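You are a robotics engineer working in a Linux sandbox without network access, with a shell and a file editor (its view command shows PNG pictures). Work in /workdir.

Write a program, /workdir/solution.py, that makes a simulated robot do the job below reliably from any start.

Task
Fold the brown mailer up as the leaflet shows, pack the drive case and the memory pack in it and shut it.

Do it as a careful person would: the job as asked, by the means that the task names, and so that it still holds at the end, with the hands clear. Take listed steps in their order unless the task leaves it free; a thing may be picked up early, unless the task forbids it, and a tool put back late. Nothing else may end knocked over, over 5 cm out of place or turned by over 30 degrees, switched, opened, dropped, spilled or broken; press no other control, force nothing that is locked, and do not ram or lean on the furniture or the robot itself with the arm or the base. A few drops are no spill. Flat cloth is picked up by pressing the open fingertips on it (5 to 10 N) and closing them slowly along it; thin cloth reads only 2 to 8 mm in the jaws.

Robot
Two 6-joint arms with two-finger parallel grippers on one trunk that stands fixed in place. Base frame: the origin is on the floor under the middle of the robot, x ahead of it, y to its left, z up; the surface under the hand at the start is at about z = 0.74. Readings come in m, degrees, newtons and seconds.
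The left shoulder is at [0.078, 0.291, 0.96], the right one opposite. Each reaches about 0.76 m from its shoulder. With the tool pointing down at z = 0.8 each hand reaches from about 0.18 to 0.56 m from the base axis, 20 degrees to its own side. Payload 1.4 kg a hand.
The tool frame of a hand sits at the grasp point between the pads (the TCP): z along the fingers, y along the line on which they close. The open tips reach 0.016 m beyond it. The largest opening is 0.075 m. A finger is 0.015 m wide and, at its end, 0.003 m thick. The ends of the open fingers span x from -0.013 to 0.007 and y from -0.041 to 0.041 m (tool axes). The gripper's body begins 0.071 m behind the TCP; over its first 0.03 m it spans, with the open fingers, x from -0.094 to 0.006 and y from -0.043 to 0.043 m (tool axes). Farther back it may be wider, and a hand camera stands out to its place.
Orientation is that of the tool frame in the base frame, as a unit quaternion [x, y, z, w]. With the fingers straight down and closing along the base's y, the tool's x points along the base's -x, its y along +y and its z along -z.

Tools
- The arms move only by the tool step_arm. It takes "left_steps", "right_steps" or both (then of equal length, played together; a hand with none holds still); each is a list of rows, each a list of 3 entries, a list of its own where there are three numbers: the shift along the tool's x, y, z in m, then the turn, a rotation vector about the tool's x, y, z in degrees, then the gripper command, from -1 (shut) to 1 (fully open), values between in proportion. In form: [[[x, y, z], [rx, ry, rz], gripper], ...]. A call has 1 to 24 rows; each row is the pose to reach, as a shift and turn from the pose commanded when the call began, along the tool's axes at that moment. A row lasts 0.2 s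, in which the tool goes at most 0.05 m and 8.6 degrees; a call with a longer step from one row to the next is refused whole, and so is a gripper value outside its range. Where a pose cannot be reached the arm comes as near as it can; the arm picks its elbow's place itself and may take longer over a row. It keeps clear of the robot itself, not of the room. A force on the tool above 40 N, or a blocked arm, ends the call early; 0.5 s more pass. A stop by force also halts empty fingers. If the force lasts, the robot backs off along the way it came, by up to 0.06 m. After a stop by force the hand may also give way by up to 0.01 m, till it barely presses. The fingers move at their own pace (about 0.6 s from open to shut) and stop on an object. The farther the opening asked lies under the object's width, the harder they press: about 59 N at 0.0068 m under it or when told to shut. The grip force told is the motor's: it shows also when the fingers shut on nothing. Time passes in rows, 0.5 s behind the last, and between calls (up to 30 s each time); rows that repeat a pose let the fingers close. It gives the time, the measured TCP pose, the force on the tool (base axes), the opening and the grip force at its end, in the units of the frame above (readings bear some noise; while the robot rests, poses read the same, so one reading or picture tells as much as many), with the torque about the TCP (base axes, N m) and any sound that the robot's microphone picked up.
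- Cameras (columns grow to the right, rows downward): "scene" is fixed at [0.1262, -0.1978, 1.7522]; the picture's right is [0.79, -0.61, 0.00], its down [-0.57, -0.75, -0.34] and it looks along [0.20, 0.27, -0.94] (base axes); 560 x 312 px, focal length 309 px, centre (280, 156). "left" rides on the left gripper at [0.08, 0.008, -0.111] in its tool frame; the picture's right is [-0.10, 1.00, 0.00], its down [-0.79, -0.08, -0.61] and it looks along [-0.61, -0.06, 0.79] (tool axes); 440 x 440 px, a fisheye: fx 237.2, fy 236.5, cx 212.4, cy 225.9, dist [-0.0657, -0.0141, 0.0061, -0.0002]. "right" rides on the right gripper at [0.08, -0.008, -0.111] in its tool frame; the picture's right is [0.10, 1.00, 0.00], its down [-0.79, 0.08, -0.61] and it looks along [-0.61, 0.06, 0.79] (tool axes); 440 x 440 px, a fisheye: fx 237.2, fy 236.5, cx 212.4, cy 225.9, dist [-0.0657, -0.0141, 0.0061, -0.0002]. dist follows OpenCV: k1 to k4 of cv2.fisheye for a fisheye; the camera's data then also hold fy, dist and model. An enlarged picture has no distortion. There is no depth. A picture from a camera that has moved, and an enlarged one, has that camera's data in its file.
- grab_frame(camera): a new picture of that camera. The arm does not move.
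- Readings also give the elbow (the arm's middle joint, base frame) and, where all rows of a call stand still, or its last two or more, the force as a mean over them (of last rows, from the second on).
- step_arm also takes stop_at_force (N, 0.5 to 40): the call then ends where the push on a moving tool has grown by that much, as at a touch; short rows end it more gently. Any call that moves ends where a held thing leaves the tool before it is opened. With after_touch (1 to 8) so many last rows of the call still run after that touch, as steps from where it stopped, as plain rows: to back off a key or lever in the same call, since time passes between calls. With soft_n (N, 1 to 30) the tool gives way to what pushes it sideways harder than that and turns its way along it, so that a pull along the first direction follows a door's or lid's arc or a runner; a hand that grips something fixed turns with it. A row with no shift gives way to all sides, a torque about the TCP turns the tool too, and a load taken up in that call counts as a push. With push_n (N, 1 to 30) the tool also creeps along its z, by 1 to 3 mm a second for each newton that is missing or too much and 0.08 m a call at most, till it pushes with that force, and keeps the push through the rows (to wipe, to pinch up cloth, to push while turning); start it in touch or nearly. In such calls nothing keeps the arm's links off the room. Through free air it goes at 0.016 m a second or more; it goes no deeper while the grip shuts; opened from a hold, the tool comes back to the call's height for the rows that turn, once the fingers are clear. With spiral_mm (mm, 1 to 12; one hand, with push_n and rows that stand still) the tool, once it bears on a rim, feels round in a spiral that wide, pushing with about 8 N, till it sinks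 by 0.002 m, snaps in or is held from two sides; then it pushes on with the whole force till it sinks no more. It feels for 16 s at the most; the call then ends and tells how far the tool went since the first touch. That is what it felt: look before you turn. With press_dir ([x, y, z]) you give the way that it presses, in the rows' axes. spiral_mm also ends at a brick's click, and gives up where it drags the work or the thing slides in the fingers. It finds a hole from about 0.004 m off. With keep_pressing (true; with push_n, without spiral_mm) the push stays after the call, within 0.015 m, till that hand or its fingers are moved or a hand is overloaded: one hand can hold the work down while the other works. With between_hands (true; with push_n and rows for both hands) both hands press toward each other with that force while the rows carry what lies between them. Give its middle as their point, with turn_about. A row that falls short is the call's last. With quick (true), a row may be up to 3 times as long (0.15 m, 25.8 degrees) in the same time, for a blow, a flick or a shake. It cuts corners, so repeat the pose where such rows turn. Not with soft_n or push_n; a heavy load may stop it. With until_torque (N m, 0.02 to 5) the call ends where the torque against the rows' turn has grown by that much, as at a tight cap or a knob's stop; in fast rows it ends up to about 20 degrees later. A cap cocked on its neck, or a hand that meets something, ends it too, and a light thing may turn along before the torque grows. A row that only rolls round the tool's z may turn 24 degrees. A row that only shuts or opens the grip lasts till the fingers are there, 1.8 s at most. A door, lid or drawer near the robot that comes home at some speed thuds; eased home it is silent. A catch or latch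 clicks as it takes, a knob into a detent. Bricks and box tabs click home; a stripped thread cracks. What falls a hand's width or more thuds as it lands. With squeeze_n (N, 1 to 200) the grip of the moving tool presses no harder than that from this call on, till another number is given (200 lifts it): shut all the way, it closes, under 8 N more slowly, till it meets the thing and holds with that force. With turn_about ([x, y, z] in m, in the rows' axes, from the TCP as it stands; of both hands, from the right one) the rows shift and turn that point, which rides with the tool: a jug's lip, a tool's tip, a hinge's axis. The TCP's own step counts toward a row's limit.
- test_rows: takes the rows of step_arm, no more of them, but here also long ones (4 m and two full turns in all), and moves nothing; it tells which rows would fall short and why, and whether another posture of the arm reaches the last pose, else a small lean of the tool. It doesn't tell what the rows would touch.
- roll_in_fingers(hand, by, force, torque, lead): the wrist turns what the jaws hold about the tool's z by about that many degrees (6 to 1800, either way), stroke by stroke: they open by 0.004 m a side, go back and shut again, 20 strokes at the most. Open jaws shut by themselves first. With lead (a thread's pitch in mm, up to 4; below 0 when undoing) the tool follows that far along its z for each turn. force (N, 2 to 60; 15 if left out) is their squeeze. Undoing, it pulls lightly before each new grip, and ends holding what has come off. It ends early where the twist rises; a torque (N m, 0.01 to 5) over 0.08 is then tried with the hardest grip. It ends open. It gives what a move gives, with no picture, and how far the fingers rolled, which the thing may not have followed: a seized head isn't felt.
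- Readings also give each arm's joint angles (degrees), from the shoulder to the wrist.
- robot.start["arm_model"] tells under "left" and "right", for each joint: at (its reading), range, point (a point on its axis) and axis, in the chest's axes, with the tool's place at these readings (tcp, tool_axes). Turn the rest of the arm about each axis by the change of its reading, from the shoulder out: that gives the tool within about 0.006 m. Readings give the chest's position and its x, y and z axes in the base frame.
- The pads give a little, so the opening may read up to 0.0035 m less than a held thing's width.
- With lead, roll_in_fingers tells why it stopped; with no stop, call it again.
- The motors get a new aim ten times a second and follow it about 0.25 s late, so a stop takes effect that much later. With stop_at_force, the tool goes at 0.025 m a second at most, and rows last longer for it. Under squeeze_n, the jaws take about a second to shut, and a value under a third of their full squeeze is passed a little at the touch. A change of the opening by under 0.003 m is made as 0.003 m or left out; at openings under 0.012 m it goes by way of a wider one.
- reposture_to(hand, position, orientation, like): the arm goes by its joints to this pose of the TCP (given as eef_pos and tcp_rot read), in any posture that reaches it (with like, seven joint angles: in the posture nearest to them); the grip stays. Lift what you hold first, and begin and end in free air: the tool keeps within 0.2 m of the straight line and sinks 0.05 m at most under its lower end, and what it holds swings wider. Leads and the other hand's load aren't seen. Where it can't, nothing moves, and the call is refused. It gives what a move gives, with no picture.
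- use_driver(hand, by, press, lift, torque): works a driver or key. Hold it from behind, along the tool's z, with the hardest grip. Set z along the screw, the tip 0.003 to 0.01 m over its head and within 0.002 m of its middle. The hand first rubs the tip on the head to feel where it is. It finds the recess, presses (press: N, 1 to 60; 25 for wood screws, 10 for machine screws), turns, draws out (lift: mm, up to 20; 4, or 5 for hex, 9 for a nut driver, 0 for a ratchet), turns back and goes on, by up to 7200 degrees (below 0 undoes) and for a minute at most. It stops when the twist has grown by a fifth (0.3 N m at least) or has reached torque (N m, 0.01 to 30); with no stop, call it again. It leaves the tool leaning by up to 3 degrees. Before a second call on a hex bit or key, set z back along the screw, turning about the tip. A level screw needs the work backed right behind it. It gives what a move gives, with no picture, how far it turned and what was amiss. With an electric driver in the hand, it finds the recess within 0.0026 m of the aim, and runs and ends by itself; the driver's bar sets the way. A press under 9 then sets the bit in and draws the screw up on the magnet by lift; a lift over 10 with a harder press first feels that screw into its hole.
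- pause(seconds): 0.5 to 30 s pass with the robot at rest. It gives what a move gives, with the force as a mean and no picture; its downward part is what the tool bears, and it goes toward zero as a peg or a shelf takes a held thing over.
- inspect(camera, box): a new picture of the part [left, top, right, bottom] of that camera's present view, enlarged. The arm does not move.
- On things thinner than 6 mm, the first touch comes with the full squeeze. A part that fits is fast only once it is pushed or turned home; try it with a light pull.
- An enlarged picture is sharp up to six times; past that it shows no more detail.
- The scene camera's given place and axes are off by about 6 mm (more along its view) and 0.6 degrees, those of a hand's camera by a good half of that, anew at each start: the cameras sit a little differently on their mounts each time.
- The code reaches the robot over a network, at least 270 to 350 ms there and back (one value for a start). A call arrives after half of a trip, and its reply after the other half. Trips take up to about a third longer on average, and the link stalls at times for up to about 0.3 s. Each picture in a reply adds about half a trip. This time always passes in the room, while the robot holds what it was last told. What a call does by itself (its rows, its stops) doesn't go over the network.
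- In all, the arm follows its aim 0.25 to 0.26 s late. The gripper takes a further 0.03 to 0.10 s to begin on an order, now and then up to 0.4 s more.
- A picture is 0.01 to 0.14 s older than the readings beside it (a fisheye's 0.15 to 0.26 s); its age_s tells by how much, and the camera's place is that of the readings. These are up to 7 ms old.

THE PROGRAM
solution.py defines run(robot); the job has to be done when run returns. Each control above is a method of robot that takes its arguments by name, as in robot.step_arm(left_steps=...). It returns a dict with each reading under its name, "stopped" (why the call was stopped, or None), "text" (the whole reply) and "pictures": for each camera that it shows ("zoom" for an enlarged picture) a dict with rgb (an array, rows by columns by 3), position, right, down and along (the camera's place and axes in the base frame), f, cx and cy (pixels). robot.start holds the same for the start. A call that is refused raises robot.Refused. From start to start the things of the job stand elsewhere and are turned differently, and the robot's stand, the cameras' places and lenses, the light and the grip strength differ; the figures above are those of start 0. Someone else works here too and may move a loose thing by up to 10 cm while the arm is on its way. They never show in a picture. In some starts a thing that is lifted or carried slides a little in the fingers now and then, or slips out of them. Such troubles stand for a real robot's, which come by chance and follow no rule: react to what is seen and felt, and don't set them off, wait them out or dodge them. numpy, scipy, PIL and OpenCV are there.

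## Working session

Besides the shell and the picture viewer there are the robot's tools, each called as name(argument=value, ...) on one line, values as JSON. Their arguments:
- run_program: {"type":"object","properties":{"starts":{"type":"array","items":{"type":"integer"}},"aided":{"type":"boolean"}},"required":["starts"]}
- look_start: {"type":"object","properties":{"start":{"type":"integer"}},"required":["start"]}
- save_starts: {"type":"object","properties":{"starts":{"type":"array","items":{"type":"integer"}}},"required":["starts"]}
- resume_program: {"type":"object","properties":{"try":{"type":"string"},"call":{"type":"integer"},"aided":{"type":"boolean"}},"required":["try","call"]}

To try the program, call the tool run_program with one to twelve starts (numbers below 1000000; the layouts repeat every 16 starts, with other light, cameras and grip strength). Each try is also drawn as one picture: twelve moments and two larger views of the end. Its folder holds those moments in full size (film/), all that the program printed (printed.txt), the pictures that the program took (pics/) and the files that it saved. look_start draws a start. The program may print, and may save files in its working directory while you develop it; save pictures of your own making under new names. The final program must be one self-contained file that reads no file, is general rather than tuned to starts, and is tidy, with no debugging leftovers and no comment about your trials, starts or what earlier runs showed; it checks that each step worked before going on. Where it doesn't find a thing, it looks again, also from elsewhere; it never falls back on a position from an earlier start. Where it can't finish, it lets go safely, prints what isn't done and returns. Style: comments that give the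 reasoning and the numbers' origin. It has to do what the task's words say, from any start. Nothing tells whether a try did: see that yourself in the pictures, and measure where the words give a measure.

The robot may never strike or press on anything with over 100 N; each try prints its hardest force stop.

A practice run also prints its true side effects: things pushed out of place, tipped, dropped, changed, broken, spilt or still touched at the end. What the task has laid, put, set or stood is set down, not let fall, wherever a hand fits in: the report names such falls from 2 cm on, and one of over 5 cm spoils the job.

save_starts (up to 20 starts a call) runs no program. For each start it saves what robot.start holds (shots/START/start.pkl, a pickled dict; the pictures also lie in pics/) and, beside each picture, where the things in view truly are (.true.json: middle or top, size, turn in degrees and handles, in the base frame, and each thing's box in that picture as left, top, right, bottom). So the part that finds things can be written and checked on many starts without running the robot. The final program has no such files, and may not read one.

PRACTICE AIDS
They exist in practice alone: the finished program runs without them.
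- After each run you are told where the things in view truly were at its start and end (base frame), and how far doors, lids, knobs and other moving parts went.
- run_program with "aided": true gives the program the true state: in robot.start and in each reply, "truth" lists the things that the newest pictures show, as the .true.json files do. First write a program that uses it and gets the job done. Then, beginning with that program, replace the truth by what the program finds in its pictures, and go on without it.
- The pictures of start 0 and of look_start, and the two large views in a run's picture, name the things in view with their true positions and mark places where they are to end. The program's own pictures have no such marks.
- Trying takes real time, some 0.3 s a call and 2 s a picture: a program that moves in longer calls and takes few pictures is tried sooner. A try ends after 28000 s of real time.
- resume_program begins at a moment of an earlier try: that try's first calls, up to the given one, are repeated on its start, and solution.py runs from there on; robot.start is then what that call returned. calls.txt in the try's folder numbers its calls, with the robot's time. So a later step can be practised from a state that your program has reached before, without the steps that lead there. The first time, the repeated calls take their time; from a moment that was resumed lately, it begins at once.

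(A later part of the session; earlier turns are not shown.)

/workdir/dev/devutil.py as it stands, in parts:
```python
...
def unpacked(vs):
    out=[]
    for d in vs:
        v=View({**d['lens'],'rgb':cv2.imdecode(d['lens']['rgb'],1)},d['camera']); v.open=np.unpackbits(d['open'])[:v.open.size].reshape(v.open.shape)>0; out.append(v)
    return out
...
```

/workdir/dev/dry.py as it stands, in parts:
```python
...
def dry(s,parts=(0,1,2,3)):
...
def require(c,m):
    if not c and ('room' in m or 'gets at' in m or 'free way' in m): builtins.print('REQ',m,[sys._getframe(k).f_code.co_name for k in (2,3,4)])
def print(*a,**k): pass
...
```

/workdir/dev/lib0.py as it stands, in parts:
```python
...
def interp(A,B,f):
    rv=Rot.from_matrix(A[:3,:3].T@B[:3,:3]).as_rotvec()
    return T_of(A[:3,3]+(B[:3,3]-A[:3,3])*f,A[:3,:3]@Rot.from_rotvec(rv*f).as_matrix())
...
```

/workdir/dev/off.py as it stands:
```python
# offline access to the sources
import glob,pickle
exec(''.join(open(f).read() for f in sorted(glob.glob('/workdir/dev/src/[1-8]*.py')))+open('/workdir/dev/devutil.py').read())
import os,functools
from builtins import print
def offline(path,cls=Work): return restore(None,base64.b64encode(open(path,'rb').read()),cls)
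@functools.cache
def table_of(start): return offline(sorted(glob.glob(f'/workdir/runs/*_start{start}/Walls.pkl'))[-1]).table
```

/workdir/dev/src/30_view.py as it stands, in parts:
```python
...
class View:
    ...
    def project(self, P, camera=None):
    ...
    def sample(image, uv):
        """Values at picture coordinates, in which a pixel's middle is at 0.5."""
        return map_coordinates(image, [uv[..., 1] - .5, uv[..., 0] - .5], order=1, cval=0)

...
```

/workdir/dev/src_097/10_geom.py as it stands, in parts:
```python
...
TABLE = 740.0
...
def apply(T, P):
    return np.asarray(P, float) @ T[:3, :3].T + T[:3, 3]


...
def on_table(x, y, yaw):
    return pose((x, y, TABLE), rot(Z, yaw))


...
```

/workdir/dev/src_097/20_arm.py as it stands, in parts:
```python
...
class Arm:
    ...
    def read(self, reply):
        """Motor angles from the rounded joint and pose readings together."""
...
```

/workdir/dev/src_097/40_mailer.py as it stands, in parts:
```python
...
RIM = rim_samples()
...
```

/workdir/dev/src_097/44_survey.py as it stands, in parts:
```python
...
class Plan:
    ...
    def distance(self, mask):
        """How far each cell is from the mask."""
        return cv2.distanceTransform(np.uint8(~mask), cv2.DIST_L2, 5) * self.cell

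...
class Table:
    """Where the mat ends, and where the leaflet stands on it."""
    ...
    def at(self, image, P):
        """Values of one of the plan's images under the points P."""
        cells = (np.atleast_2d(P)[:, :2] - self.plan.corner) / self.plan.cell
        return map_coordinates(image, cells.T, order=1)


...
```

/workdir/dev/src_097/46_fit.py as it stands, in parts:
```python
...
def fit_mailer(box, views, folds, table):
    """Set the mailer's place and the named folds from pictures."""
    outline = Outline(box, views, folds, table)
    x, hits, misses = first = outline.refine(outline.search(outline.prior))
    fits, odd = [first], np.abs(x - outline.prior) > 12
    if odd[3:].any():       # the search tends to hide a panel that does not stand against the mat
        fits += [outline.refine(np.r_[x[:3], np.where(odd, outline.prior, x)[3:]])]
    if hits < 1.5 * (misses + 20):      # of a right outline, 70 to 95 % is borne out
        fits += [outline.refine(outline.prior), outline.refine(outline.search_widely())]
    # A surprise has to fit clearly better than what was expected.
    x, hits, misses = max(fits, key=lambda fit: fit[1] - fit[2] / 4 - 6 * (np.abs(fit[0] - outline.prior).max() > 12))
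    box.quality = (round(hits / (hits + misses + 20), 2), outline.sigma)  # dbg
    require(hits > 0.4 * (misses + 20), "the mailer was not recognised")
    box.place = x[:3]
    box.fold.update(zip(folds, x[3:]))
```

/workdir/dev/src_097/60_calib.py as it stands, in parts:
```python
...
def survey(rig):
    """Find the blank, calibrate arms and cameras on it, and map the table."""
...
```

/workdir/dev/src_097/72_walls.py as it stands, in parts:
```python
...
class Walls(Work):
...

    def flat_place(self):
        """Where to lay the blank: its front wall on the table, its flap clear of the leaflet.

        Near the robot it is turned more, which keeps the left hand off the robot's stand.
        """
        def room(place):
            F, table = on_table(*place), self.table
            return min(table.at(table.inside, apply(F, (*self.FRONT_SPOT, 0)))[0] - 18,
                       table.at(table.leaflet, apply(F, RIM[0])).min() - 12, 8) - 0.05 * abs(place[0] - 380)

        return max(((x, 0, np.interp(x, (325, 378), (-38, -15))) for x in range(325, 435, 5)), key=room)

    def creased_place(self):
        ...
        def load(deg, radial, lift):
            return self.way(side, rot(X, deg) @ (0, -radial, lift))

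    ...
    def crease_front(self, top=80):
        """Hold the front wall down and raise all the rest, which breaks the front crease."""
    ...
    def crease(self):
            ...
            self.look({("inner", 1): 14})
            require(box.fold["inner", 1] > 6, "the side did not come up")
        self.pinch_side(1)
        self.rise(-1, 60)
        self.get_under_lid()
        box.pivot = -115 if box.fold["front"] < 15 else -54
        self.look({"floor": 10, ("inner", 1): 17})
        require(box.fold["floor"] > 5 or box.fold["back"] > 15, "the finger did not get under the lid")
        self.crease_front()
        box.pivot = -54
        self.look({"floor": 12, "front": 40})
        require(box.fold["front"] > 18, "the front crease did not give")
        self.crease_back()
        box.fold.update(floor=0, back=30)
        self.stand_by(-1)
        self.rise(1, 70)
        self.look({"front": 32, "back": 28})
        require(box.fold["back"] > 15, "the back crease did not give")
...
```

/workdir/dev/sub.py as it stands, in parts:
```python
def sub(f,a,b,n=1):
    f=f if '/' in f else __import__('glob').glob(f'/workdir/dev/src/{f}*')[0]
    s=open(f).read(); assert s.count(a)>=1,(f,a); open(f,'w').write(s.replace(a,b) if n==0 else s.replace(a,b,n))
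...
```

```bash
cd /workdir && export OMP_NUM_THREADS=1 && cat dev/devutil.py | head -120; cat dev/dry.py; cat dev/v.py
```

```text
# ---- development helpers
import pickle, base64, sys, zlib
np.set_printoptions(precision=1,suppress=True,linewidth=200)
def tname(k):
    if isinstance(k,tuple): return 'brown mailer '+('left ' if k[1]>0 else 'right ')+{'outer':'outer wall','top':'wall top','inner':'inner wall','wing':'lid wing'}.get(k[0],k[0])
    return 'brown mailer '+{'front':'front wall','back':'back wall','flap':'tuck flap'}.get(k,k)
def short(k): return (k[0].replace('front ear','fe').replace('back ear','be')+('L' if k[1]>0 else 'R')) if isinstance(k,tuple) else k
def truth_of(r): return {t['name']:t for t in r.get('truth',[])}
class D: G=None; T={}; fresh={}; seen={}; n=0; t=0; calls=0
def saw(r):
    T=truth_of(r); D.T.update(T); D.fresh.update(T); D.t=r.get('t',D.t)
def changes(T):
    new=[k for k in PANELS if tname(k) in T and abs(T[tname(k)]['now']-D.seen.get(k,0))>1.9]
    D.seen.update({k:T[tname(k)]['now'] for k in new})
    return ' '.join(f"{short(k)}={D.seen[k]:.0f}" for k in new)
def true_frame(T):
    m=T.get('brown mailer')
    if not m: return None
    A=[(0,0)];B=[m['centre'][:2]]
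    for k,p in (('front',(-54,0)),('back',(54,0)),(('outer',1),(0,93)),(('outer',-1),(0,-93))):
        if tname(k) in T: A.append(p);B.append(T[tname(k)]['pivot'][:2])
    A=np.array(A,float);B=np.array(B)*1000; a=A-A.mean(0);b=B-B.mean(0); y0=(m['yaw']+90)*DEG
    yaw=np.degrees(np.arctan2((a[:,0]*b[:,1]-a[:,1]*b[:,0]).sum()+8000*np.sin(y0),(a*b).sum()+8000*np.cos(y0)))
    return on_table(*(B.mean(0)-rot(Z,yaw)[:2,:2]@A.mean(0)),yaw)
def true_state(T):
    F=true_frame(T)
    if F is None or D.G is None: return None,{}
    return place_of(D.G@F),{'floor':T['brown mailer']['tilt'],**{k:T[tname(k)]['now'] for k in PANELS if tname(k) in T}}
def packed(views): return [dict(lens={**v.lens,'rgb':cv2.imencode('.png',v.rgb)[1]},camera=v.camera,open=np.packbits(v.open)) for v in views]
def unpacked(vs):
    out=[]
    for d in vs:
        v=View({**d['lens'],'rgb':cv2.imdecode(d['lens']['rgb'],1)},d['camera']); v.open=np.unpackbits(d['open'])[:v.open.size].reshape(v.open.shape)>0; out.append(v)
    return out
def print(*a,**k):
    import builtins
    with open('out.txt','a') as f: builtins.print(*a,**k,file=f)
    if a and str(a[0]).startswith(('Trouble','Not','The mailer','Calibrating')): builtins.print(*a,**k)
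def surveyed(place,views):
    F=true_frame(D.T)
    if F is not None: D.G=on_table(*place)@inv(F); print('G',place-place_of(F))
    pickle.dump(dict(views=packed(views),place=place,truth=D.T,G=D.G),open('survey.pkl','wb')); D.fresh={}
def keep(w,name):
    print(f'--- {name} t={D.t:.0f} call {D.calls}')
    t=w.table
    d=dict(arms=[a.__dict__ for a in w.rig.arms],fix=w.rig.scene_fix,lens={**w.rig.scene.lens,'rgb':None},box=w.box.__dict__,items=[i.__dict__ for i in w.items],G=D.G,
           top=np.packbits(t.top),leaf=np.packbits(t.leaflet==0),points=np.float32(t.points),holder=w.holder and w.holder.side,in_hand=w.in_hand)
    open(name+'.pkl','wb').write(zlib.compress(pickle.dumps(d)))
def restore(robot,blob,cls=None):
    d=pickle.loads(zlib.decompress(base64.b64decode(blob)))
    def new(c,x): o=c.__new__(c); o.__dict__.update(x); return o
    rig=new(Rig,dict(robot=robot,arms=[new(Arm,{'adrift':False,**x}) for x in d['arms']],clicks=0,carrying=None,scene_fix=d['fix'],scene=View({**d['lens'],'rgb':np.zeros((312,560,3),np.uint8)})))
    rig.left,rig.right=rig.arms; D.G=d['G']
    if robot: rig.take(robot.start)
    p=Plan(); un=lambda b:np.unpackbits(b)[:p.shape[0]*p.shape[1]].reshape(p.shape)>0
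    table=new(Table,dict(plan=p,top=un(d['top']),inside=p.distance(~un(d['top'])),leaflet=p.distance(un(d['leaf'])),points=d['points']))
    w=Job(rig); w.box,w.table,w.items=new(Mailer,d['box']),table,[new(Item,{'packed':None,**x}) for x in d['items']]
    w.holder,w.in_hand=d['holder'] and w.arm[d['holder']],d['in_hand']
    return w
def trouble():
    import traceback
    print('  TROUBLE at',[f.name for f in traceback.extract_tb(sys.exc_info()[2])][1:-1],'call',D.calls)
def resume(robot,name,count=99):
    w=restore(robot,STATE); S=w.agenda(); i=[s[1].__name__+''.join('LR'[a<0] for a in s[2:]) for s in S].index(name); w.do(S[i:i+count]); return w
def note(w,arm,label,pt=(0,0,TIP)):
    print('  ',label,apply(inv(w.box.frame),apply(arm.loaded_pose(),pt)),np.round(w.box.frame[:3,:3].T@arm.force),changes(truth_of(w.rig.reply)))
def true_item(name):
    t=D.T.get(name)
    if t and D.G is not None: return place_of(D.G@on_table(t['centre'][0]*1000,t['centre'][1]*1000,t['yaw']))
def item_error(w,item,place):
    p=true_item(item.name)
    if p is not None: return np.r_[(place-p)[:2],wrap(place[2]-p[2],180)]
def dump_item(w,item,view,label):
    D.m=getattr(D,'m',0)+1
    pickle.dump(dict(views=packed([view]),name=item.name,label=label,box=w.box.__dict__,place=true_item(item.name),truth=D.T.get(item.name)),open(f'item{D.m:02d}.pkl','wb'))
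def in_box(w):
    for it in w.items:
        p=true_item(it.name)
        if p is not None: print('  in box',it.name,place_of(inv(D.G@true_frame(D.T))@on_table(*p)),D.T[it.name]['centre'][2],D.T[it.name]['tilt'])
USE_TRUTH=False
fit_really=globals().get('fit_mailer')
def fit_mailer(box,views,folds,*a,**k):
    D.n+=1; place,fold=true_state(D.fresh); was=box.place.copy(); f=sys._getframe(2)
    label=f"{type(f.f_locals.get('self')).__name__}.{f.f_code.co_name}+{f.f_lineno-f.f_code.co_firstlineno}"
    pickle.dump(dict(views=packed(views),box=box.__dict__,folds=folds,place=place,fold=fold,label=label,truth=D.fresh,G=D.G),open(f'look{D.n:02d}.pkl','wb'))
    try: out=fit_really(box,views,folds,*a,**k)
    except Failed:
        print('NOT RECOGNISED',box.quality[0]); out=dict.fromkeys(folds,0)
        if not USE_TRUTH: raise
    seen=' '.join(f"{short(k)}:{box.fold[k]:.0f}"+(f"({box.fold[k]-fold[k]:+.0f})" if k in fold else '') for k in folds)
    print(f'L{D.n}',label,box.place,'' if place is None else f'err {box.place-place}',seen,'q',getattr(box,'quality',[0])[0],'|',changes(D.fresh))
    if USE_TRUTH and place is not None:
        box.place=place; box.fold.update({k:v for k,v in fold.items() if k!='floor' or k in folds})
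    D.fresh={}
    return out
class Counted:
    def __init__(s,r): s.r=r; s.start=r.start; s.Refused=r.Refused
    def __getattr__(s,n):
        def call(**k):
            D.calls+=1; r=getattr(s.r,n)(**k); D.t=r.get('t',D.t)
            f=sys._getframe(1); names=[]
            while f and len(names)<6: names.append(f.f_code.co_name); f=f.f_back
            open('log.txt','a').write(f"#{D.calls} {n} {names} {[(a,len(b) if isinstance(b,list) else b) for a,b in k.items()]}\n{r['text'][:1500] if n=='step_arm' else ''}\n"); return r
        return call
run_really=run
def run(robot):
    try: run_really(Counted(robot))
    except Failed as e:
        import traceback,builtins
        for p in (print,builtins.print): p('FAILED',e,[f.name for f in traceback.extract_tb(e.__traceback__)][2:-1])
# kinematic dry run of the whole job on a saved layout
import sys,json,time
exec(open('/workdir/dev/off.py').read())
import builtins
def dry(s,parts=(0,1,2,3)):
    st=pickle.load(open(f'/workdir/shots/{s}/start.pkl','rb')); st.setdefault('text','')
    T={}
    for f in glob.glob(f'/workdir/shots/{s}/pics/*.true.json'):
        d=json.load(open(f)); T.update({t['name']:t for t in (d['things'] if isinstance(d,dict) else d)})
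    tp=lambda n,o=0:np.r_[np.array(T[n]['centre'][:2])*1000,T[n]['yaw']+o]
    class Rb:
        start=st
        def pause(**k): return None
    rig=Rig(Rb); rig.take=lambda r:None; rig.reply={'stopped':None}
    for a in rig.arms: a.goal=a.true_pose()
    box=Mailer(tp('brown mailer',90))
    ex,ey,eyaw,lx=LAY[s]; F=on_table(ex,ey,eyaw); p=Plan()
    table=Table.__new__(Table); table.plan=p; table.top=p.cover([rectangle(0,700,-460,460)],F); table.inside=p.distance(~table.top)
    table.leaflet=p.distance(p.cover([rectangle(lx,lx+180,-230,210)],F)); table.points=np.concatenate([apply(F,[(lx+155*f,y,255*f) for y in range(-230,211,12)]) for f in np.linspace(0,1,22)])
    job=Job(rig); job.box,job.table=box,table; items=job.items
    if os.environ.get('CAL'):
        for a,b in zip(rig.arms,offline(os.environ['CAL']).rig.arms): a.error=b.error; a.goal=a.true_pose()
    for i in items: i.place=tp(i.name); i.find=(lambda i:lambda *a:((box.place if i.place is None else i.place).copy(),1))(i)
    leaf=cKDTree(table.points); worst={}
    def move(paths,**o):
        f=sys._getframe(1); name=f.f_code.co_name
        if name in ('push','go','come_down','bend','steer'): name=f.f_back.f_code.co_name+'>'+name
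        for k in range(max(map(len,paths.values()))):
            for arm,path in paths.items():
                if k>=len(path): continue
                pt=path[k]; Tt,load,arm.grip=(*pt,arm.grip)[:3] if isinstance(pt,tuple) else (pt,NO_LOAD,arm.grip)
                q,miss=arm.command_for(Tt,load); arm.q=arm.aim.copy(); arm.sent=q; arm.opening=37.5*(arm.grip+1); arm.force=np.zeros(3); arm.torque=np.zeros(3)
                H=hand_points(Tt,arm.opening); oth=rig.arms[arm is rig.left]
                mg=np.minimum(arm.aim-arm.low,arm.high-arm.aim)/DEG; m=dict(**{f'J{mg.argmin()+1}':mg.min()-float(os.environ.get('MARGIN',0))},miss=-miss+1,leaf=min(leaf.query(H)[0].min(),leaf.query(forearm_points(arm,arm.aim))[0].min()-38)-12,stand=gap_to_stand(arm.chain(q)[0])-2,hand=cKDTree(hand_points(oth.goal,oth.opening)).query(H)[0].min()-20)
                if name not in ('pick','set_down','shift','lay_on_table','put','run','through'): m['item']=cKDTree(np.concatenate([[(0,0,0)]]+[i.points() for i in items if i.place is not None])).query(H)[0].min()-10
                if 'press_ridge' in name or 'take_side' in name: m['lid']=cKDTree(box.points()[box.points()[:,2]>TABLE+68]).query(H)[0].min()-12
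                for kk,v in m.items():
                    if v<0: key=f'{name}/{arm.name[0]}/{kk}'; worst[key]=min(worst.get(key,0),round(v))
    rig.move=move; Sides.clamp_side=lambda s,side:move({s.arm[side]:[s.side_hand(side,95,17,g,0) for g in (32,9)]}); ct=Sides.click_tabs; job.click_tabs=lambda side:(ct(job,side),setattr(rig,'clicks',rig.clicks+1)); rig.settle=lambda *a,**k:None; rig.look=lambda a:None
    park(rig,*rig.arms)
    fp=job.flat_place(); P0=[i.place.copy() for i in items]
    job.make_room()
    moved=[f'{i.name[:3]}->{i.place.round()}' for i,q in zip(items,P0) if np.abs(i.place-q).max()>1]
    for _,f,*a in job.agenda()[1:]:
        f(*a)
        if f.__name__=='press_home': box.place=box.place+eval(os.environ.get('SHIFT','0'))
    builtins.print(s,fp[0],*moved,worst)
LAY={0:(215,80,4,455),1:(250,-60,8,465),2:(272,-20,1,470),3:(222,-45,2,445),4:(278,0,7,465),5:(335,-60,-3,430),6:(240,-135,-2,465),7:(182,0,0,455),8:(352,-45,-1,465),9:(160,-110,-6,465),10:(170,25,0,460),11:(230,0,2,470),12:(305,-45,-1,470),13:(175,50,0,465),14:(150,20,2,470),15:(155,-80,-6,465)}
def require(c,m):
    if not c and ('room' in m or 'gets at' in m or 'free way' in m): builtins.print('REQ',m,[sys._getframe(k).f_code.co_name for k in (2,3,4)])
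def print(*a,**k): pass
dump_item=note=keep=in_box=item_error=print
def look(self,e=None):
    self.track(); self.box.fold.update(e or {})
Work.look=look; Packing.holds=Packing.search=lambda *a:None
if __name__=='__main__':
    for s in sys.argv[1:]: dry(int(s))
import sys
exec(open('/workdir/dev/off.py').read())
rows=[]
for f in sys.argv[1:]:
    d=pickle.load(open(f,'rb')); vs=unpacked(d['views'])
    ims=[cv2.resize(v.rgb,(500,500)) for v in vs]; ims=[np.zeros((500,500,3),np.uint8)]*(3-len(ims))+ims
    rows.append(np.hstack(ims)); print(f,{short(k):v for k,v in d.get('fold',{}).items()})
cv2.imwrite('/tmp/v.png',np.vstack(rows)[...,::-1])
```

```bash
cd /workdir && export OMP_NUM_THREADS=1 && python3 - <<'EOF'
exec(open('dev/off.py').read())
for r in ('102_start200','097_start136','097_start133','102_start204'):
    d=pickle.load(open(f'runs/{r}/survey.pkl','rb')); vs=unpacked(d['views'])
    xs=np.arange(260,420,1.); P=np.c_[xs,np.full(len(xs),85),np.full(len(xs),TABLE)]
    out=[]
    for v in vs:
        m=v.sample(np.float32(v.mat),v.project(P))>.5
        l=v.sample(v.light*v.open,v.project(P))
        if m.sum()>5: k=m.argmax(); out.append(f"{xs[k]:.0f}{'*' if l[max(k-5,0)]<100 else ''}({v.camera[0,3]:.0f})")
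    t=Table(vs,on_table(*d['place']))
    print(r,out,'table',xs[(t.at(t.inside,P)>2).argmax()])
EOF
sed -i 's/^    fp=job.flat_place(); P0/    if os.environ.get("FX"): job.flat_place=lambda:(float(os.environ["FX"]),0,-15)\n    fp=job.flat_place(); P0/' dev/dry.py
for x in 430 445 460; do FX=$x CAL=runs/102_start200/crease.pkl python3 dev/dry.py 8; done; python3 dev/v.py runs/102_start200/look05.pkl
```

```text
102_start200 ['341(365)', '329(261)', '343(482)', '340*(584)', '331(258)', '341(356)', '341(384)', '265*(268)', '346(485)', '347(584)', '344(437)', '331(264)', '343(358)', '342*(242)', '342(243)'] table 327.0
097_start136 ['342(377)', '333(271)', '344(484)', '341*(586)', '333(269)', '343(365)', '342(392)', '333(273)', '346(504)', '349(604)', '345(451)', '331(266)', '342(362)', '346*(365)'] table 331.0
097_start133 ['312(342)', '330*(244)', '313*(462)', '320(561)', '309*(240)', '313(334)', '314(343)', '306(243)', '317(423)', '319(497)', '305(240)', '316(337)', '313*(223)', '313(223)'] table 299.0
102_start204 [] table 311.0
8 430.0 dri->[548. 340. -10.] {'squeeze_wing/r/miss': 0}
8 445.0 dri->[560. 340. -70.] {'squeeze_wing/r/miss': 0}
8 460.0 dri->[536. 352. -10.] {'squeeze_wing/r/miss': 0}
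runs/102_start200/look05.pkl {'floor': 10, 'back': 1.7, 'lid': 1.7, 'flap': 0.0, 'feL': 1.1, 'beL': 0.0, 'outerL': 0.3, 'topL': 4.2, 'innerL': 9.3, 'wingL': 0.0, 'beR': 0.0, 'outerR': 0.1, 'wingR': 0.0}
```

View /tmp/v.png

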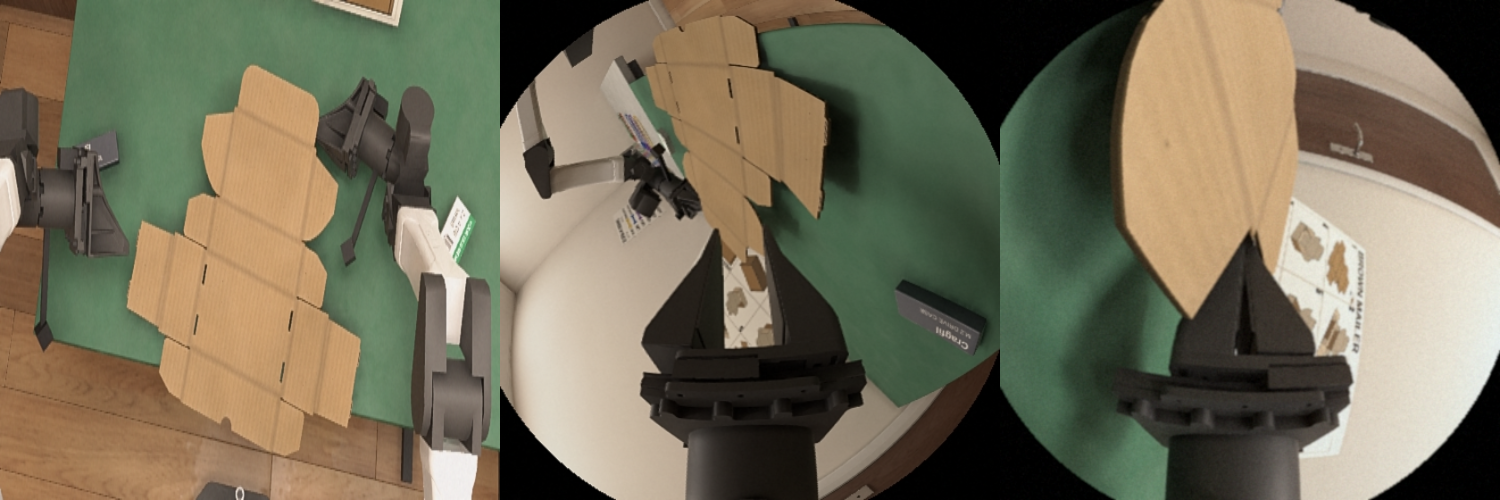

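```bash
cd /workdir && export OMP_NUM_THREADS=1 && grep -n "\.inside\|\.top\b" dev/src/*.py | cut -c1-190; sed -n '260,300p' dev/src/72_walls.py; cat dev/src/74_sides.py
```

```text
dev/src/44_survey.py:68:        self.top = plan.cover([hull[:, 0]])
dev/src/44_survey.py:69:        self.inside = plan.distance(~self.top)
dev/src/44_survey.py:71:        covered = self.top & (green == 0) & (plan.distance(plan.cover(BLANK, blank)) > 8)
dev/src/44_survey.py:82:        rim = max(cv2.findContours(np.uint8(self.inside > 6), cv2.RETR_EXTERNAL, cv2.CHAIN_APPROX_NONE)[0], key=len)
dev/src/72_walls.py:21:            return min(table.at(table.inside, apply(F, (*self.FRONT_SPOT, 0)))[0] - 18,
dev/src/77_pack.py:9:        allowed = (table.inside > 10) & (table.leaflet > 10) & ~table.plan.cover(BLANK[:1], self.box.frame)
dev/src/77_pack.py:112:        room = np.minimum(np.minimum(plan.distance(taken), table.leaflet - 30) - item.size[0] / 2, table.inside - 35)
        self.hold_floor(1, (0, 145), 0, 32, -73, 24)
        self.review("back")
        self.overfold_back(self.overbend("back"))
        self.rise(1, 70)
        self.look({"front": 86, "back": 86, ("back ear", 1): -10, ("back ear", -1): -10})
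        require(box.fold["back"] > 82, "the back wall does not stand")      # else its ears jam the ridge


# ------------------------------------------------------------------ ears and side walls

class Sides(Work):
    """Leaflet, steps 3 to 5, first on the left and then on the right."""

    def pinch_front(self, side):
        """Take the standing front wall from above; that holds the mailer and keeps the wall up.

        It is held 3 degrees short of upright: 1 degree past it, the side's inner wall lands on its edge.
        """
        T = self.box.hand(side, (-56.6, 57, 40), -90, 31, -90, roll=3)
        over = T @ pose(-60 * Z)
        self.rig.move({self.arm[side]: self.reach(side, over, grip_for(56)) + [over] + stroke(over, T, 12)
                       + [(T, NO_LOAD, SHUT)] * 6})
        self.pinched(side, "the front wall")

    def ear_finger(self, wall, side, deg, clear=0.0):
        """Shut fingers against the outside of an ear that is folded by `deg`."""
        ear, along = (wall + " ear", side), np.interp(deg, (85, 125), (126, 133))
        # Past a right angle the push would lay the back wall over, so by then the finger is low down.
        spot = (-82 if wall == "front" else np.interp(deg, (50, 115), (80, 70)), side * along, -4 - clear)
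        at = apply(self.box.panel_poses({ear: deg}, np.eye(4))[ear], spot) * (1, side, 1)
        if wall == "front":
            return self.box.hand(side, at, -85, 46, -80)
        return self.box.hand(side, at, np.interp(deg, (0, 118, 146), (-12, 32, 46)), 50,
                             np.interp(deg, (0, 118, 146), (-100, -56, -42)))

    def fold_ear(self, wall, side, top):
        rig, arm = self.rig, self.arm[side]
        now = self.box.fold[wall + " ear", side]

        def push(deg):
            T, ahead = (self.ear_finger(wall, side, deg, c) for c in (0, -1))
            return T, 1.6 * (ahead - T)[:3, 3]

        first = self.ear_finger(wall, side, now, 14)
        before = shifted(first, self.way(side, (0, 45, 35)))
        rig.move({arm: self.reach(side, before, SHUT) + stroke(before, first, 15)})
        rig.move({arm: [push(a) for a in steps(now, top, 8)] + [push(top)]})
        self.dwell(5)
        note(self, arm, 'dwelt')  # dbg
        path = [self.ear_finger(wall, side, a) for a in steps(top, 75, 12)]
        rig.move({arm: path + stroke(path[-1], shifted(path[-1], self.way(side, (0, 65, 55))), 20)})

    def nudge_lid(self, side):
        """Push the lid upright by a wing, so that the back wall stands as steep as it can."""
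        def at(deg, v=108):
            u, z = polar(123, deg)
            return self.box.hand(side, (54 + u, v, z), 0, 55, -90)

        first = self.box.fold["back"] - 15
        beside = at(first, 165)
        self.rig.move({self.arm[side]: self.reach(side, beside, SHUT) + stroke(beside, at(first), 20)
                       + [at(a) for a in (*steps(first, 93, 4), *steps(93, 77, 3))] + stroke(at(77), at(68, 165), 20)})

    def side_hand(self, side, v, z, opening, lean):
        """Fingers across a side wall, the end of the outer one's pad at (v, z)."""
        T = self.box.hand(side, (-22, v, z), 0, lean, -90, (0, opening / 2, TIP))
        tip = apply(T, (0, side * opening / 2, TIP))
        R = rot(self.way(1, -Y), np.interp(v, (105, 145), (18, 0)))     # keeps the motor off the lid
        return pose(tip - R @ tip, R) @ T

    def side_rows(self, side, rows):
        """Waypoints from rows of (v, z, opening, lean, push along v, push along z)."""
        return [(self.side_hand(side, *row[:4]), self.way(side, (0, *row[4:])), grip_for(row[2]))
                for row in rows]

    def get_under_side(self, side):
        """Slide the shut fingers along the table till they are under the outer wall."""
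        first = self.side_hand(side, 238, 6, 0, 50)
        over = shifted(first, 60 * Z)
        self.rig.move({self.arm[side]: self.reach(side, over, SHUT) + stroke(over, first, 15) + self.side_rows(
            side, [(v, 6, 0, 50, np.interp(v, (150, 180), (-2, 0)), 0) for v in steps(238, 150, 11)])})

    def raise_side(self, side):
        """Push the outer wall upright."""
        rows = []
        for a in steps(8, 92, 7):
            (v, z), (dv, dz) = polar(53, a), polar(1, a + 90)
            rows.append((93 + v - 4 * dv, 1.4 + z - 4 * dz, 0, 53, 2.5 * dv, 2.5 * dz))
        self.rig.move({self.arm[side]: self.side_rows(side, rows)})
        self.dwell(3)

    def roll_side(self, side):
        """One finger rolls the inner wall over the ears and down while the other keeps the outer up."""
        rig, arm = self.rig, self.arm[side]

        def by_inner(v, z, opening, lean, *push):
            dv, dz = polar(opening, -lean)
            return (v + dv, z + dz, opening, lean, *push)

        first = 86 + 0.65 * (self.box.fold["top", side] + self.box.fold["inner", side])
        v, z = polar(17, first)
        rig.move({arm: self.side_rows(side, [by_inner(*row, 55, -2, lift) for *row, lift in (
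            (96, 60, 6, 1.3), (96, 68, 14, 1.3), (95, 74, 22, 1.3), (93 + v, 62.6 + z, 30, 1), (93 + v, 62.6 + z, 30, 0.5))])})
        note(self, arm, 'up', (0, -side * arm.opening / 2, TIP))  # dbg
        over = []
        for a in steps(first, 215, 7):
            r, lean = np.interp(a, (first, 180), (17, 22)), np.interp(a, (120, 160, 215), (55, 40, 0))
            v, z = polar(r, a)
            opening = max(30 * (a < 170), (np.interp(a, (160, 190), (7, 0.5)) - v) / np.cos(lean * DEG))
            dv, dz = polar(np.interp(a - first, (0, 25), (2.5, 150 / r)), a + 88)
            over.append(by_inner(93 + v, 62.6 + z, opening, lean, min(dv, -1), dz))
        for i in range(0, len(over), 3):
            rig.move({arm: self.side_rows(side, over[i:i + 3])})
            note(self, arm, i, (0, -side * arm.opening / 2, TIP))  # dbg
        self.box.fold.update({("top", side): 55, ("inner", side): 45})      # if it were let go now

    def clamp_side(self, side):
        """Reach down both faces of the rolled wall and squeeze; gripped higher up, the tabs jam on the floor."""
        rig, arm = self.rig, self.arm[side]
        deep = self.side_hand(side, 95, 17, 32, 0)
        for force in (1.5, 3, 4.5):
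            rig.move({arm: [(T, -force * Z, grip_for(32)) for T in stroke(arm.goal, deep, 6) + [deep] * 2]})
            note(self, arm, 'deep', (0, side * arm.opening / 2, TIP))  # dbg
            rig.move({arm: [(self.side_hand(side, 95, 17, g, 0), -Z, SHUT) for g in (24, 15, 9, 9, 9)]})
            note(self, arm, f'shut {arm.opening}')  # dbg
            if 7 < arm.opening < 10.5:      # three layers of card
                return
        raise Failed("the side wall did not close round the ears")

    def click_tabs(self, side):
        """Push the inner wall down in a loosened grip, and rock it till its tabs find their slots."""
        rig, arm, heard = self.rig, self.arm[side], self.rig.clicks

        def rocked(deg, torque, force):
            T = self.side_hand(side, 95 + 0.8 * deg, 17, 9 + 0.8 * deg, -deg)
            return T, np.r_[-force * Z, torque * side * self.way(1, X)]

        rig.move({arm: [rocked(0, 0, f) for f in (0, 0, 5, 10, 15, 20)]}, squeeze_n=18)
        for deg, torque in ((1, 0.5), (2, 0.9), (4, 1.0), (6, 1.0), (9, 1.0)):
            rig.move({arm: [rocked(deg, torque, 20)] * 2})
            note(self, arm, deg)  # dbg
            if rig.clicks > heard:
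                break
        rig.move({arm: [rocked(0, torque * f, 20 * f) for f in (0.7, 0.4, 0, 0)]})
        rig.move({arm: [arm.goal] * 2}, squeeze_n=200)

    def take_side(self, side):
        """Take a finished side wall from above."""
        self.go(side, self.side_hand(side, 104, 88, 32, 0), grip_for(32))
        self.rig.move({self.arm[side]: [self.side_hand(side, 104, z, 32, 0) for z in steps(88, 45, 10)]})
        self.clamp_side(side)

    def secure(self, side):
        """Hold the mailer on the bench: the right hand by the front wall, the left by its finished side."""
        if self.holder is self.arm[side]:
            return
        if self.holder:             # the left hand has just closed its side and is still shut on it
            self.let_go(-side, 70)
        elif side < 0:
            self.stand_by(1)
            if self.again:
                self.review("front", ("outer", 1))
            self.pinch_front(side)
        else:
            self.review(("outer", -1))
            self.take_side(side)
        self.look({"front": 88, "back": 88})
        self.hold(side)
        self.carry(BENCH)
        self.press(side, 12.5 - 1.5 * side)
        self.review("back", ("back ear", -side), ("front ear", -side))

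    def fold_ears(self, side):
        box = self.box
        self.secure(-side)
        for wall, top in (("back", 146), ("front", 134)):
            ear = wall + " ear", side
            if box.fold[ear] < 60:      # an ear that the finger has kept hold of rests at 82 to 85 degrees
                self.fold_ear(wall, side, top)
                self.look({ear: 83, "back": 86})
                require(box.fold[ear] > 60, "an ear did not stay folded")

    def close_side(self, side):
        rig, box = self.rig, self.box
        self.secure(-side)
        if side > 0:
            self.nudge_lid(side)
            self.look({"back": 87, ("inner", side): box.fold["inner", side]})
            require(box.fold["back"] > 80, "the back wall has sunk back")
            self.get_under_side(side)
        else:                       # this side lies flat, so the mailer is tipped to let the finger under it
            flat = rig.left.goal
            high = self.tipped(np.array([0, 94, 0]), -12, 0) @ flat
            rig.move({rig.left: [flat] + stroke(flat, high, 12, 3)})
            self.get_under_side(side)
            rig.move({rig.left: stroke(high, flat, 12, 2)})
            self.press(1, 12)
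            self.look({("outer", side): 28})
            require(box.fold["outer", side] > 12, "the finger did not get under the side")
        self.raise_side(side)
        self.look({("outer", side): 90})
        require(box.fold["outer", side] > 75, "the side wall did not come up")
        heard = rig.clicks
        self.roll_side(side)
        for _ in range(3):
            self.clamp_side(side)
            self.click_tabs(side)
            if rig.clicks > heard:
                box.fold.update({(part, side): 90 for part in ("outer", "top", "inner")})
                return
        raise Failed("the tabs did not click")

    def press_ridge(self, side):
        """Let go of a side and press its ridge level, on the inner edge, 2 mm in from where the jaws had it.

        The tabs click when they are 1 mm in their slots; some 20 N take them in fully.
        """
        rig, arm = self.rig, self.arm[side]
        middle = side * apply(inv(self.box.frame) @ arm.loaded_pose(), TIP * Z)[1]
        over, T = (self.side_hand(side, middle - 2, z, 0, 0) for z in (76, 66))
        self.let_go(side, 75)
        rig.move({arm: [(arm.goal, NO_LOAD, SHUT)] * 3 + stroke(arm.goal, over, 6)})
        rig.settle(arm)
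        note(self, arm, f'over {middle:.1f}')  # dbg
        rig.move({arm: stroke(over, T, 4) + [(T, -f * Z) for f in steps(0, 22, 3)]})
        self.dwell(3)
        note(self, arm, 'ridge')  # dbg
        self.rise(side, 25)

    def press_home(self):
        """Each hand presses its ridge while the other keeps the mailer from tipping; then the sides must hold."""
        if not self.again:
            self.press_ridge(-1)
            self.take_side(-1)
            self.press_ridge(1)
            self.let_go(-1, 70)
        for side in self.arm:
            self.stand_by(side)
        upright = {("outer", side): 90 for side in self.arm}
        self.look({"lid": 0, **upright})
        require(all(self.box.fold[wall] > 80 for wall in upright), "a side has come open")
        self.box.fold.update(upright)
```

```bash
cd /workdir && export OMP_NUM_THREADS=1 && python3 - <<'EOF'
exec(open('dev/sub.py').read())
sub('44','''        self.inside = plan.distance(~self.top)
''','''        # Seen from the robot, the table's green front face passes for 14 mm more of its top.
        self.inside = plan.distance(~self.top) - 14
''')
sub('44','self.inside > 6','self.inside > 0')
sub('77','(table.inside > 10)','(table.inside > 0)')
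sub('77','table.inside - 35','table.inside - 24')
sub('72','''        def room(place):
            F, table = on_table(*place), self.table
            return min(table.at(table.inside, apply(F, (*self.FRONT_SPOT, 0)))[0] - 18,
                       table.at(table.leaflet, apply(F, RIM[0])).min() - 12, 8) - 0.05 * abs(place[0] - 380)

        return max(((x, 0, np.interp(x, (325, 378), (-38, -15))) for x in range(325, 435, 5)), key=room)
''','''        def room(place):
            F, table = on_table(*place), self.table
            to_leaflet = table.at(table.leaflet, apply(F, RIM[0])).min()
            return min(self.footing(F) - 36, to_leaflet - 20, 0) - 0.05 * abs(place[0] - 380)

        return max(((x, 0, np.interp(x, (325, 378), (-38, -15))) for x in range(325, 470, 5)), key=room)
''')
sub('72','''    def flat_place(self):''','''    def footing(self, frame):
        """How far inside the table's edge the front wall is held down."""
        return self.table.at(self.table.inside, apply(frame, (*self.FRONT_SPOT, 0)))[0]

    def flat_place(self):''')
sub('72','''        self.crease_front()
        box.pivot = -54''','''        require(self.footing(box.frame) > 14, "the front wall has slid over the table's edge")
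        self.crease_front()
        box.pivot = -54''')
sub('46','''    require(hits > 0.4 * (misses + 20), "the mailer was not recognised")''','''    require(hits > 0.4 * (misses + 20) and table.at(table.inside, x)[0] > 0, "the mailer was not recognised")''')
import re
s=open('dev/devutil.py').read().replace("inside=p.distance(~un(d['top']))","inside=p.distance(~un(d['top']))-14"); open('dev/devutil.py','w').write(s)
s=open('dev/dry.py').read().replace("table.inside=p.distance(~table.top)","table.inside=p.distance(~table.top)-4"); open('dev/dry.py','w').write(s)
EOF
python3 dev/dry.py 8 5 12 0 1 2 3 4 6 7 9 10 11 13 14 15; cat dev/src/50_rig.py; grep -c "" runs/102_*/out.txt | tr '\n' ' '; grep -l "Trouble" runs/102_*/out.txt
```

```text
8 450 dri->[536. 352. -10.] {'squeeze_wing/r/miss': -1}
5 440 dri->[512. 352. 170.] {'squeeze_wing/r/miss': -1}
12 405 mem->[ 500. -356.   10.] dri->[572. 316. 110.] {'get_under_side/r/item': -1, 'squeeze_wing/r/miss': -1}
0 375 mem->[ 320. -284.  250.] {'squeeze_wing/r/miss': -1}
1 380 dri->[524. 340. -10.] {'squeeze_wing/r/miss': -1}
2 380 mem->[ 512. -368.  190.] dri->[536. 328. 170.] {'squeeze_wing/r/miss': -1}
3 370 dri->[404. 364. 170.] {'get_under_side/l/item': -1, 'squeeze_wing/r/miss': -1}
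4 380 mem->[ 524. -368.  190.] dri->[392. 364. 170.] {'squeeze_wing/r/miss': -1}
6 380 dri->[296. 280. 110.] {'squeeze_wing/r/miss': -1}
7 345 mem->[ 320. -296.  250.] dri->[308. 292. -10.] {'squeeze_wing/r/miss': -1}
9 340 mem->[ 332. -464.   70.] dri->[308. 292. -10.] {'squeeze_wing/r/miss': -1}
10 340 mem->[ 308. -284.   70.] {'squeeze_wing/r/miss': -1}
11 380 dri->[452. 364. -10.] {'get_under_side/r/item': -1, 'squeeze_wing/r/miss': -1}
13 345 mem->[ 320. -308.   70.] {'squeeze_wing/r/miss': -1}
14 335 mem->[ 344. -392.   10.] {'squeeze_wing/r/miss': -1}
15 335 {'squeeze_wing/r/miss': -1}
# ------------------------------------------------------------------ moving

DOWN = np.diag([-1.0, 1.0, -1.0])       # fingers straight down, camera toward the robot
NO_LOAD = np.zeros(3)
OPEN, SHUT = 1.0, -1.0


def grip_for(opening):
    return opening / 37.5 - 1


def hand(tip, heading, lean=0.0, toward=0.0):
    """Tool pose with the fingertips at `tip`.

    The camera looks toward `heading` (degrees about z); the fingers point down, and by `lean`
    degrees toward the direction `toward`.
    """
    R = rot(rot(Z, toward) @ -Y, lean) @ rot(Z, heading) @ DOWN
    return pose(np.asarray(tip, float) - TIP * R[:, 2], R)


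def stroke(A, B, speed, turn=6.0):
    """Poses on the straight way from A to B, `speed` mm or `turn` degrees from row to row."""
    mm, deg = apart(A, B)
    n = max(1, int(np.ceil(max(mm / speed, deg / turn))))
    return [blend(A, B, (i + 1) / n) for i in range(n)]


class Rig:
    """Both arms, moved by true poses, and the cameras."""

    def __init__(self, robot):
        self.robot = robot
        self.left, self.right = self.arms = [Arm(n, robot.start) for n in ("left", "right")]
        self.clicks = 0
        self.carrying = None        # side, item and the hand's pose where it took that item
        self.scene = View(robot.start["pictures"]["scene"])
        self.scene_fix = None       # sets that camera's stated pose right, once it has seen the blank
        self.take(robot.start)

    def send(self, commands, **options):
        """Play motor commands, {arm: [(angles, grip), ...]}; the shorter list waits at its end."""
        todo, length = dict(commands), max(map(len, commands.values()))
        done = 0
        while done < length:
            rows, origins, counts = self.rows(todo, done, length)
            self.take(self.robot.step_arm(**options, **{
                arm.name + "_steps": [[(D[:3, 3] / 1000).tolist(), (rotvec(D[:3, :3]) / DEG).tolist(), grip]
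                                      for D, grip in ((inv(origins[arm]) @ T, g) for T, _, g in part)]
                for arm, part in rows.items()}))
            for arm, part in rows.items():
                arm.sent = arm.ideal_angles(*part[-1][:2])[0]
            why = self.reply["stopped"] or ""
            if not why and "out of reach" not in self.reply["text"]:
                done = counts[-1]
                continue
            why = why or re.search(".*out of reach.*", self.reply["text"])[0]
            print("stopped:", why)  # dbg
            for arm in self.arms:       # a stop makes the measured poses the commanded ones
                todo.setdefault(arm, [(arm.sent, arm.grip)])
                arm.sent = arm.q.copy()
            if "left the tool" not in why or self.carrying:
                self.halted()
                raise Failed(why)
            # Card that only brushed both open fingers counts as a held thing: just go on.
            done = ([done] + counts)[int(re.search(r"row (\d+)", why)[1]) - 1]

    def halted(self):
        for arm in self.arms:
            arm.sent, arm.aim, arm.goal = arm.q.copy(), arm.q.copy(), arm.true_pose()
            arm.load, arm.adrift = NO_LOAD, True

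    def pause(self, seconds):
        self.take(self.robot.pause(seconds=seconds))
        if self.reply["stopped"]:
            print("stopped:", self.reply["stopped"])  # dbg
            self.halted()

    @staticmethod
    def rows(commands, first, length):
        """Up to 24 rows within the limits of 50 mm and 8.6 degrees, from command `first` on.

        Also returns the poses they begin from and, for each row, how many commands it completes.
        """
        origins = {arm: arm.chain(arm.sent)[0] for arm in commands}
        rows, counts, last = {arm: [] for arm in commands}, [], dict(origins)
        for i in range(first, min(length, first + 24)):
            now = {arm: c[min(i, len(c) - 1)] for arm, c in commands.items()}
            ends = {arm: arm.chain(q)[0] for arm, (q, _) in now.items()}
            n = max(len(stroke(last[arm], ends[arm], 48, 8.3)) for arm in now)
            for arm, (q, grip) in now.items():
                rows[arm] += [(blend(last[arm], ends[arm], (k + 1) / n), q, float(grip)) for k in range(n)]
            counts, last = counts + [i] * (n - 1) + [i + 1], ends
        return {arm: part[:24] for arm, part in rows.items()}, origins, counts[:24]

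    def take(self, reply):
        self.reply = reply
        heard = re.search(r"heard: .*", reply["text"])
        if heard:
            print(heard[0])  # dbg
            self.clicks += heard[0].count("click")
        for arm in self.arms:
            arm.read(reply)

    def move(self, paths, **options):
        """Take each arm through its waypoints: poses, or (pose, load) or (pose, load, grip)."""
        commands, before = {}, {arm: dict(vars(arm)) for arm in paths}
        for arm, path in paths.items():
            commands[arm] = []
            for point in path:
                T, load, arm.grip = (*point, arm.grip)[:3] if isinstance(point, tuple) \
                    else (point, NO_LOAD, arm.grip)
                q, miss = arm.command_for(T, load)
                if miss > 5:
                    for other, state in before.items():
                        vars(other).update(state)
                    raise Failed(f"the {arm.name} hand does not reach {T[:3, 3].round()}")
                commands[arm].append((np.clip(q, arm.low, arm.high), arm.grip))
        return self.send(commands, **options)

    def settle(self, arm):
        """In free air: nudge the joints that stuck short of their aim."""
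        for _ in range(3):
            off = np.linalg.norm(arm.tip_error())
            arm.adrift |= off > 12
            require(off < 12, f"something is in the {arm.name} hand's way")     # friction explains 7 mm
            if off < 0.8:
                return
            short = arm.aim - arm.q
            way = np.where(np.abs(short) > 0.05 * DEG, np.sign(short), 0)
            q = np.where(way == 0, arm.sent, np.where(
                way == arm.way, arm.sent + short, arm.aim + 0.8 * arm.FRICTION * way))
            arm.way = np.where(way == 0, arm.way, way)
            arm.aim = arm.angles_for(arm.goal, arm.aim)[0]
            self.send({arm: [(q, arm.grip)]})

    def find_command(self, arm):
        """In free air: rows count from the commanded pose, which no reading gives.

        It lies midway between where the joints come to rest from one side and from the other.
        """
        centre, rests = arm.sent, []
        for way in (-1, 1):
            arm.way = way * np.array([1, 1, -1, 1, 1, 1])
            self.send({arm: [(q, arm.grip) for q in (centre - k * DEG * arm.way for k in (2.5, 2.5, 1.5, 0.7, 0))]})
            rests.append(arm.q)
        print('adrift', arm.name, (np.mean(rests, 0) - arm.sent) / DEG, (rests[0] - rests[1]) / DEG / 2)  # dbg
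        arm.sent, arm.aim, arm.goal, arm.adrift = np.mean(rests, 0), arm.q.copy(), arm.true_pose(), False

    def look(self, arm):
        """A picture from a hand's camera, with the calibrated pose of that camera."""
        reply = self.robot.grab_frame(camera=arm.name)
        saw(reply)  # dbg
        view = View(reply["pictures"][arm.name])
        view.arm, view.q = arm, arm.ideal_angles(view.camera @ inv(arm.mount), arm.q)[0]
        view.way = np.tanh((arm.sent - view.q) / 0.002)
        T = arm.loaded_pose() if arm.load.any() else arm.true_pose(view.q, view.way)
        view.camera = T @ arm.camera_seat()
        for each in self.arms:
            hide_arm(view, each, T if each is arm else each.true_pose())
        return view

    def overview(self, P=None):
        """A picture from the scene camera, enlarged to what surrounds the points P."""
        if P is None:
            reply = self.robot.grab_frame(camera="scene")
        else:
            uv, size = self.scene.project(P), self.scene.light.shape[::-1]
            low, high = np.clip(uv.min(0) - 22, 0, np.subtract(size, 60)), np.clip(uv.max(0) + 22, 60, size)
            reply = self.robot.inspect(camera="scene", box=[int(c) for c in (*low, *high)])
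        saw(reply)  # dbg
        view = View(reply["pictures"]["scene" if P is None else "zoom"])
        if self.scene_fix is not None:
            view.camera = self.scene_fix @ view.camera
        for arm in self.arms:
            hide_arm(view, arm, arm.true_pose())
        return view


runs/102_start129/out.txt:150 runs/102_start200/out.txt:67 runs/102_start202/out.txt:154 runs/102_start203/out.txt:155 runs/102_start204/out.txt:156 runs/102_start205/out.txt:151 runs/102_start212/out.txt:152 runs/102_start227/out.txt:154 runs/102_start230/out.txt:150 runs/102_start247/out.txt:154 runs/102_start254/out.txt:155 runs/102_start274/out.txt:162 runs/102_start200/out.txt
```

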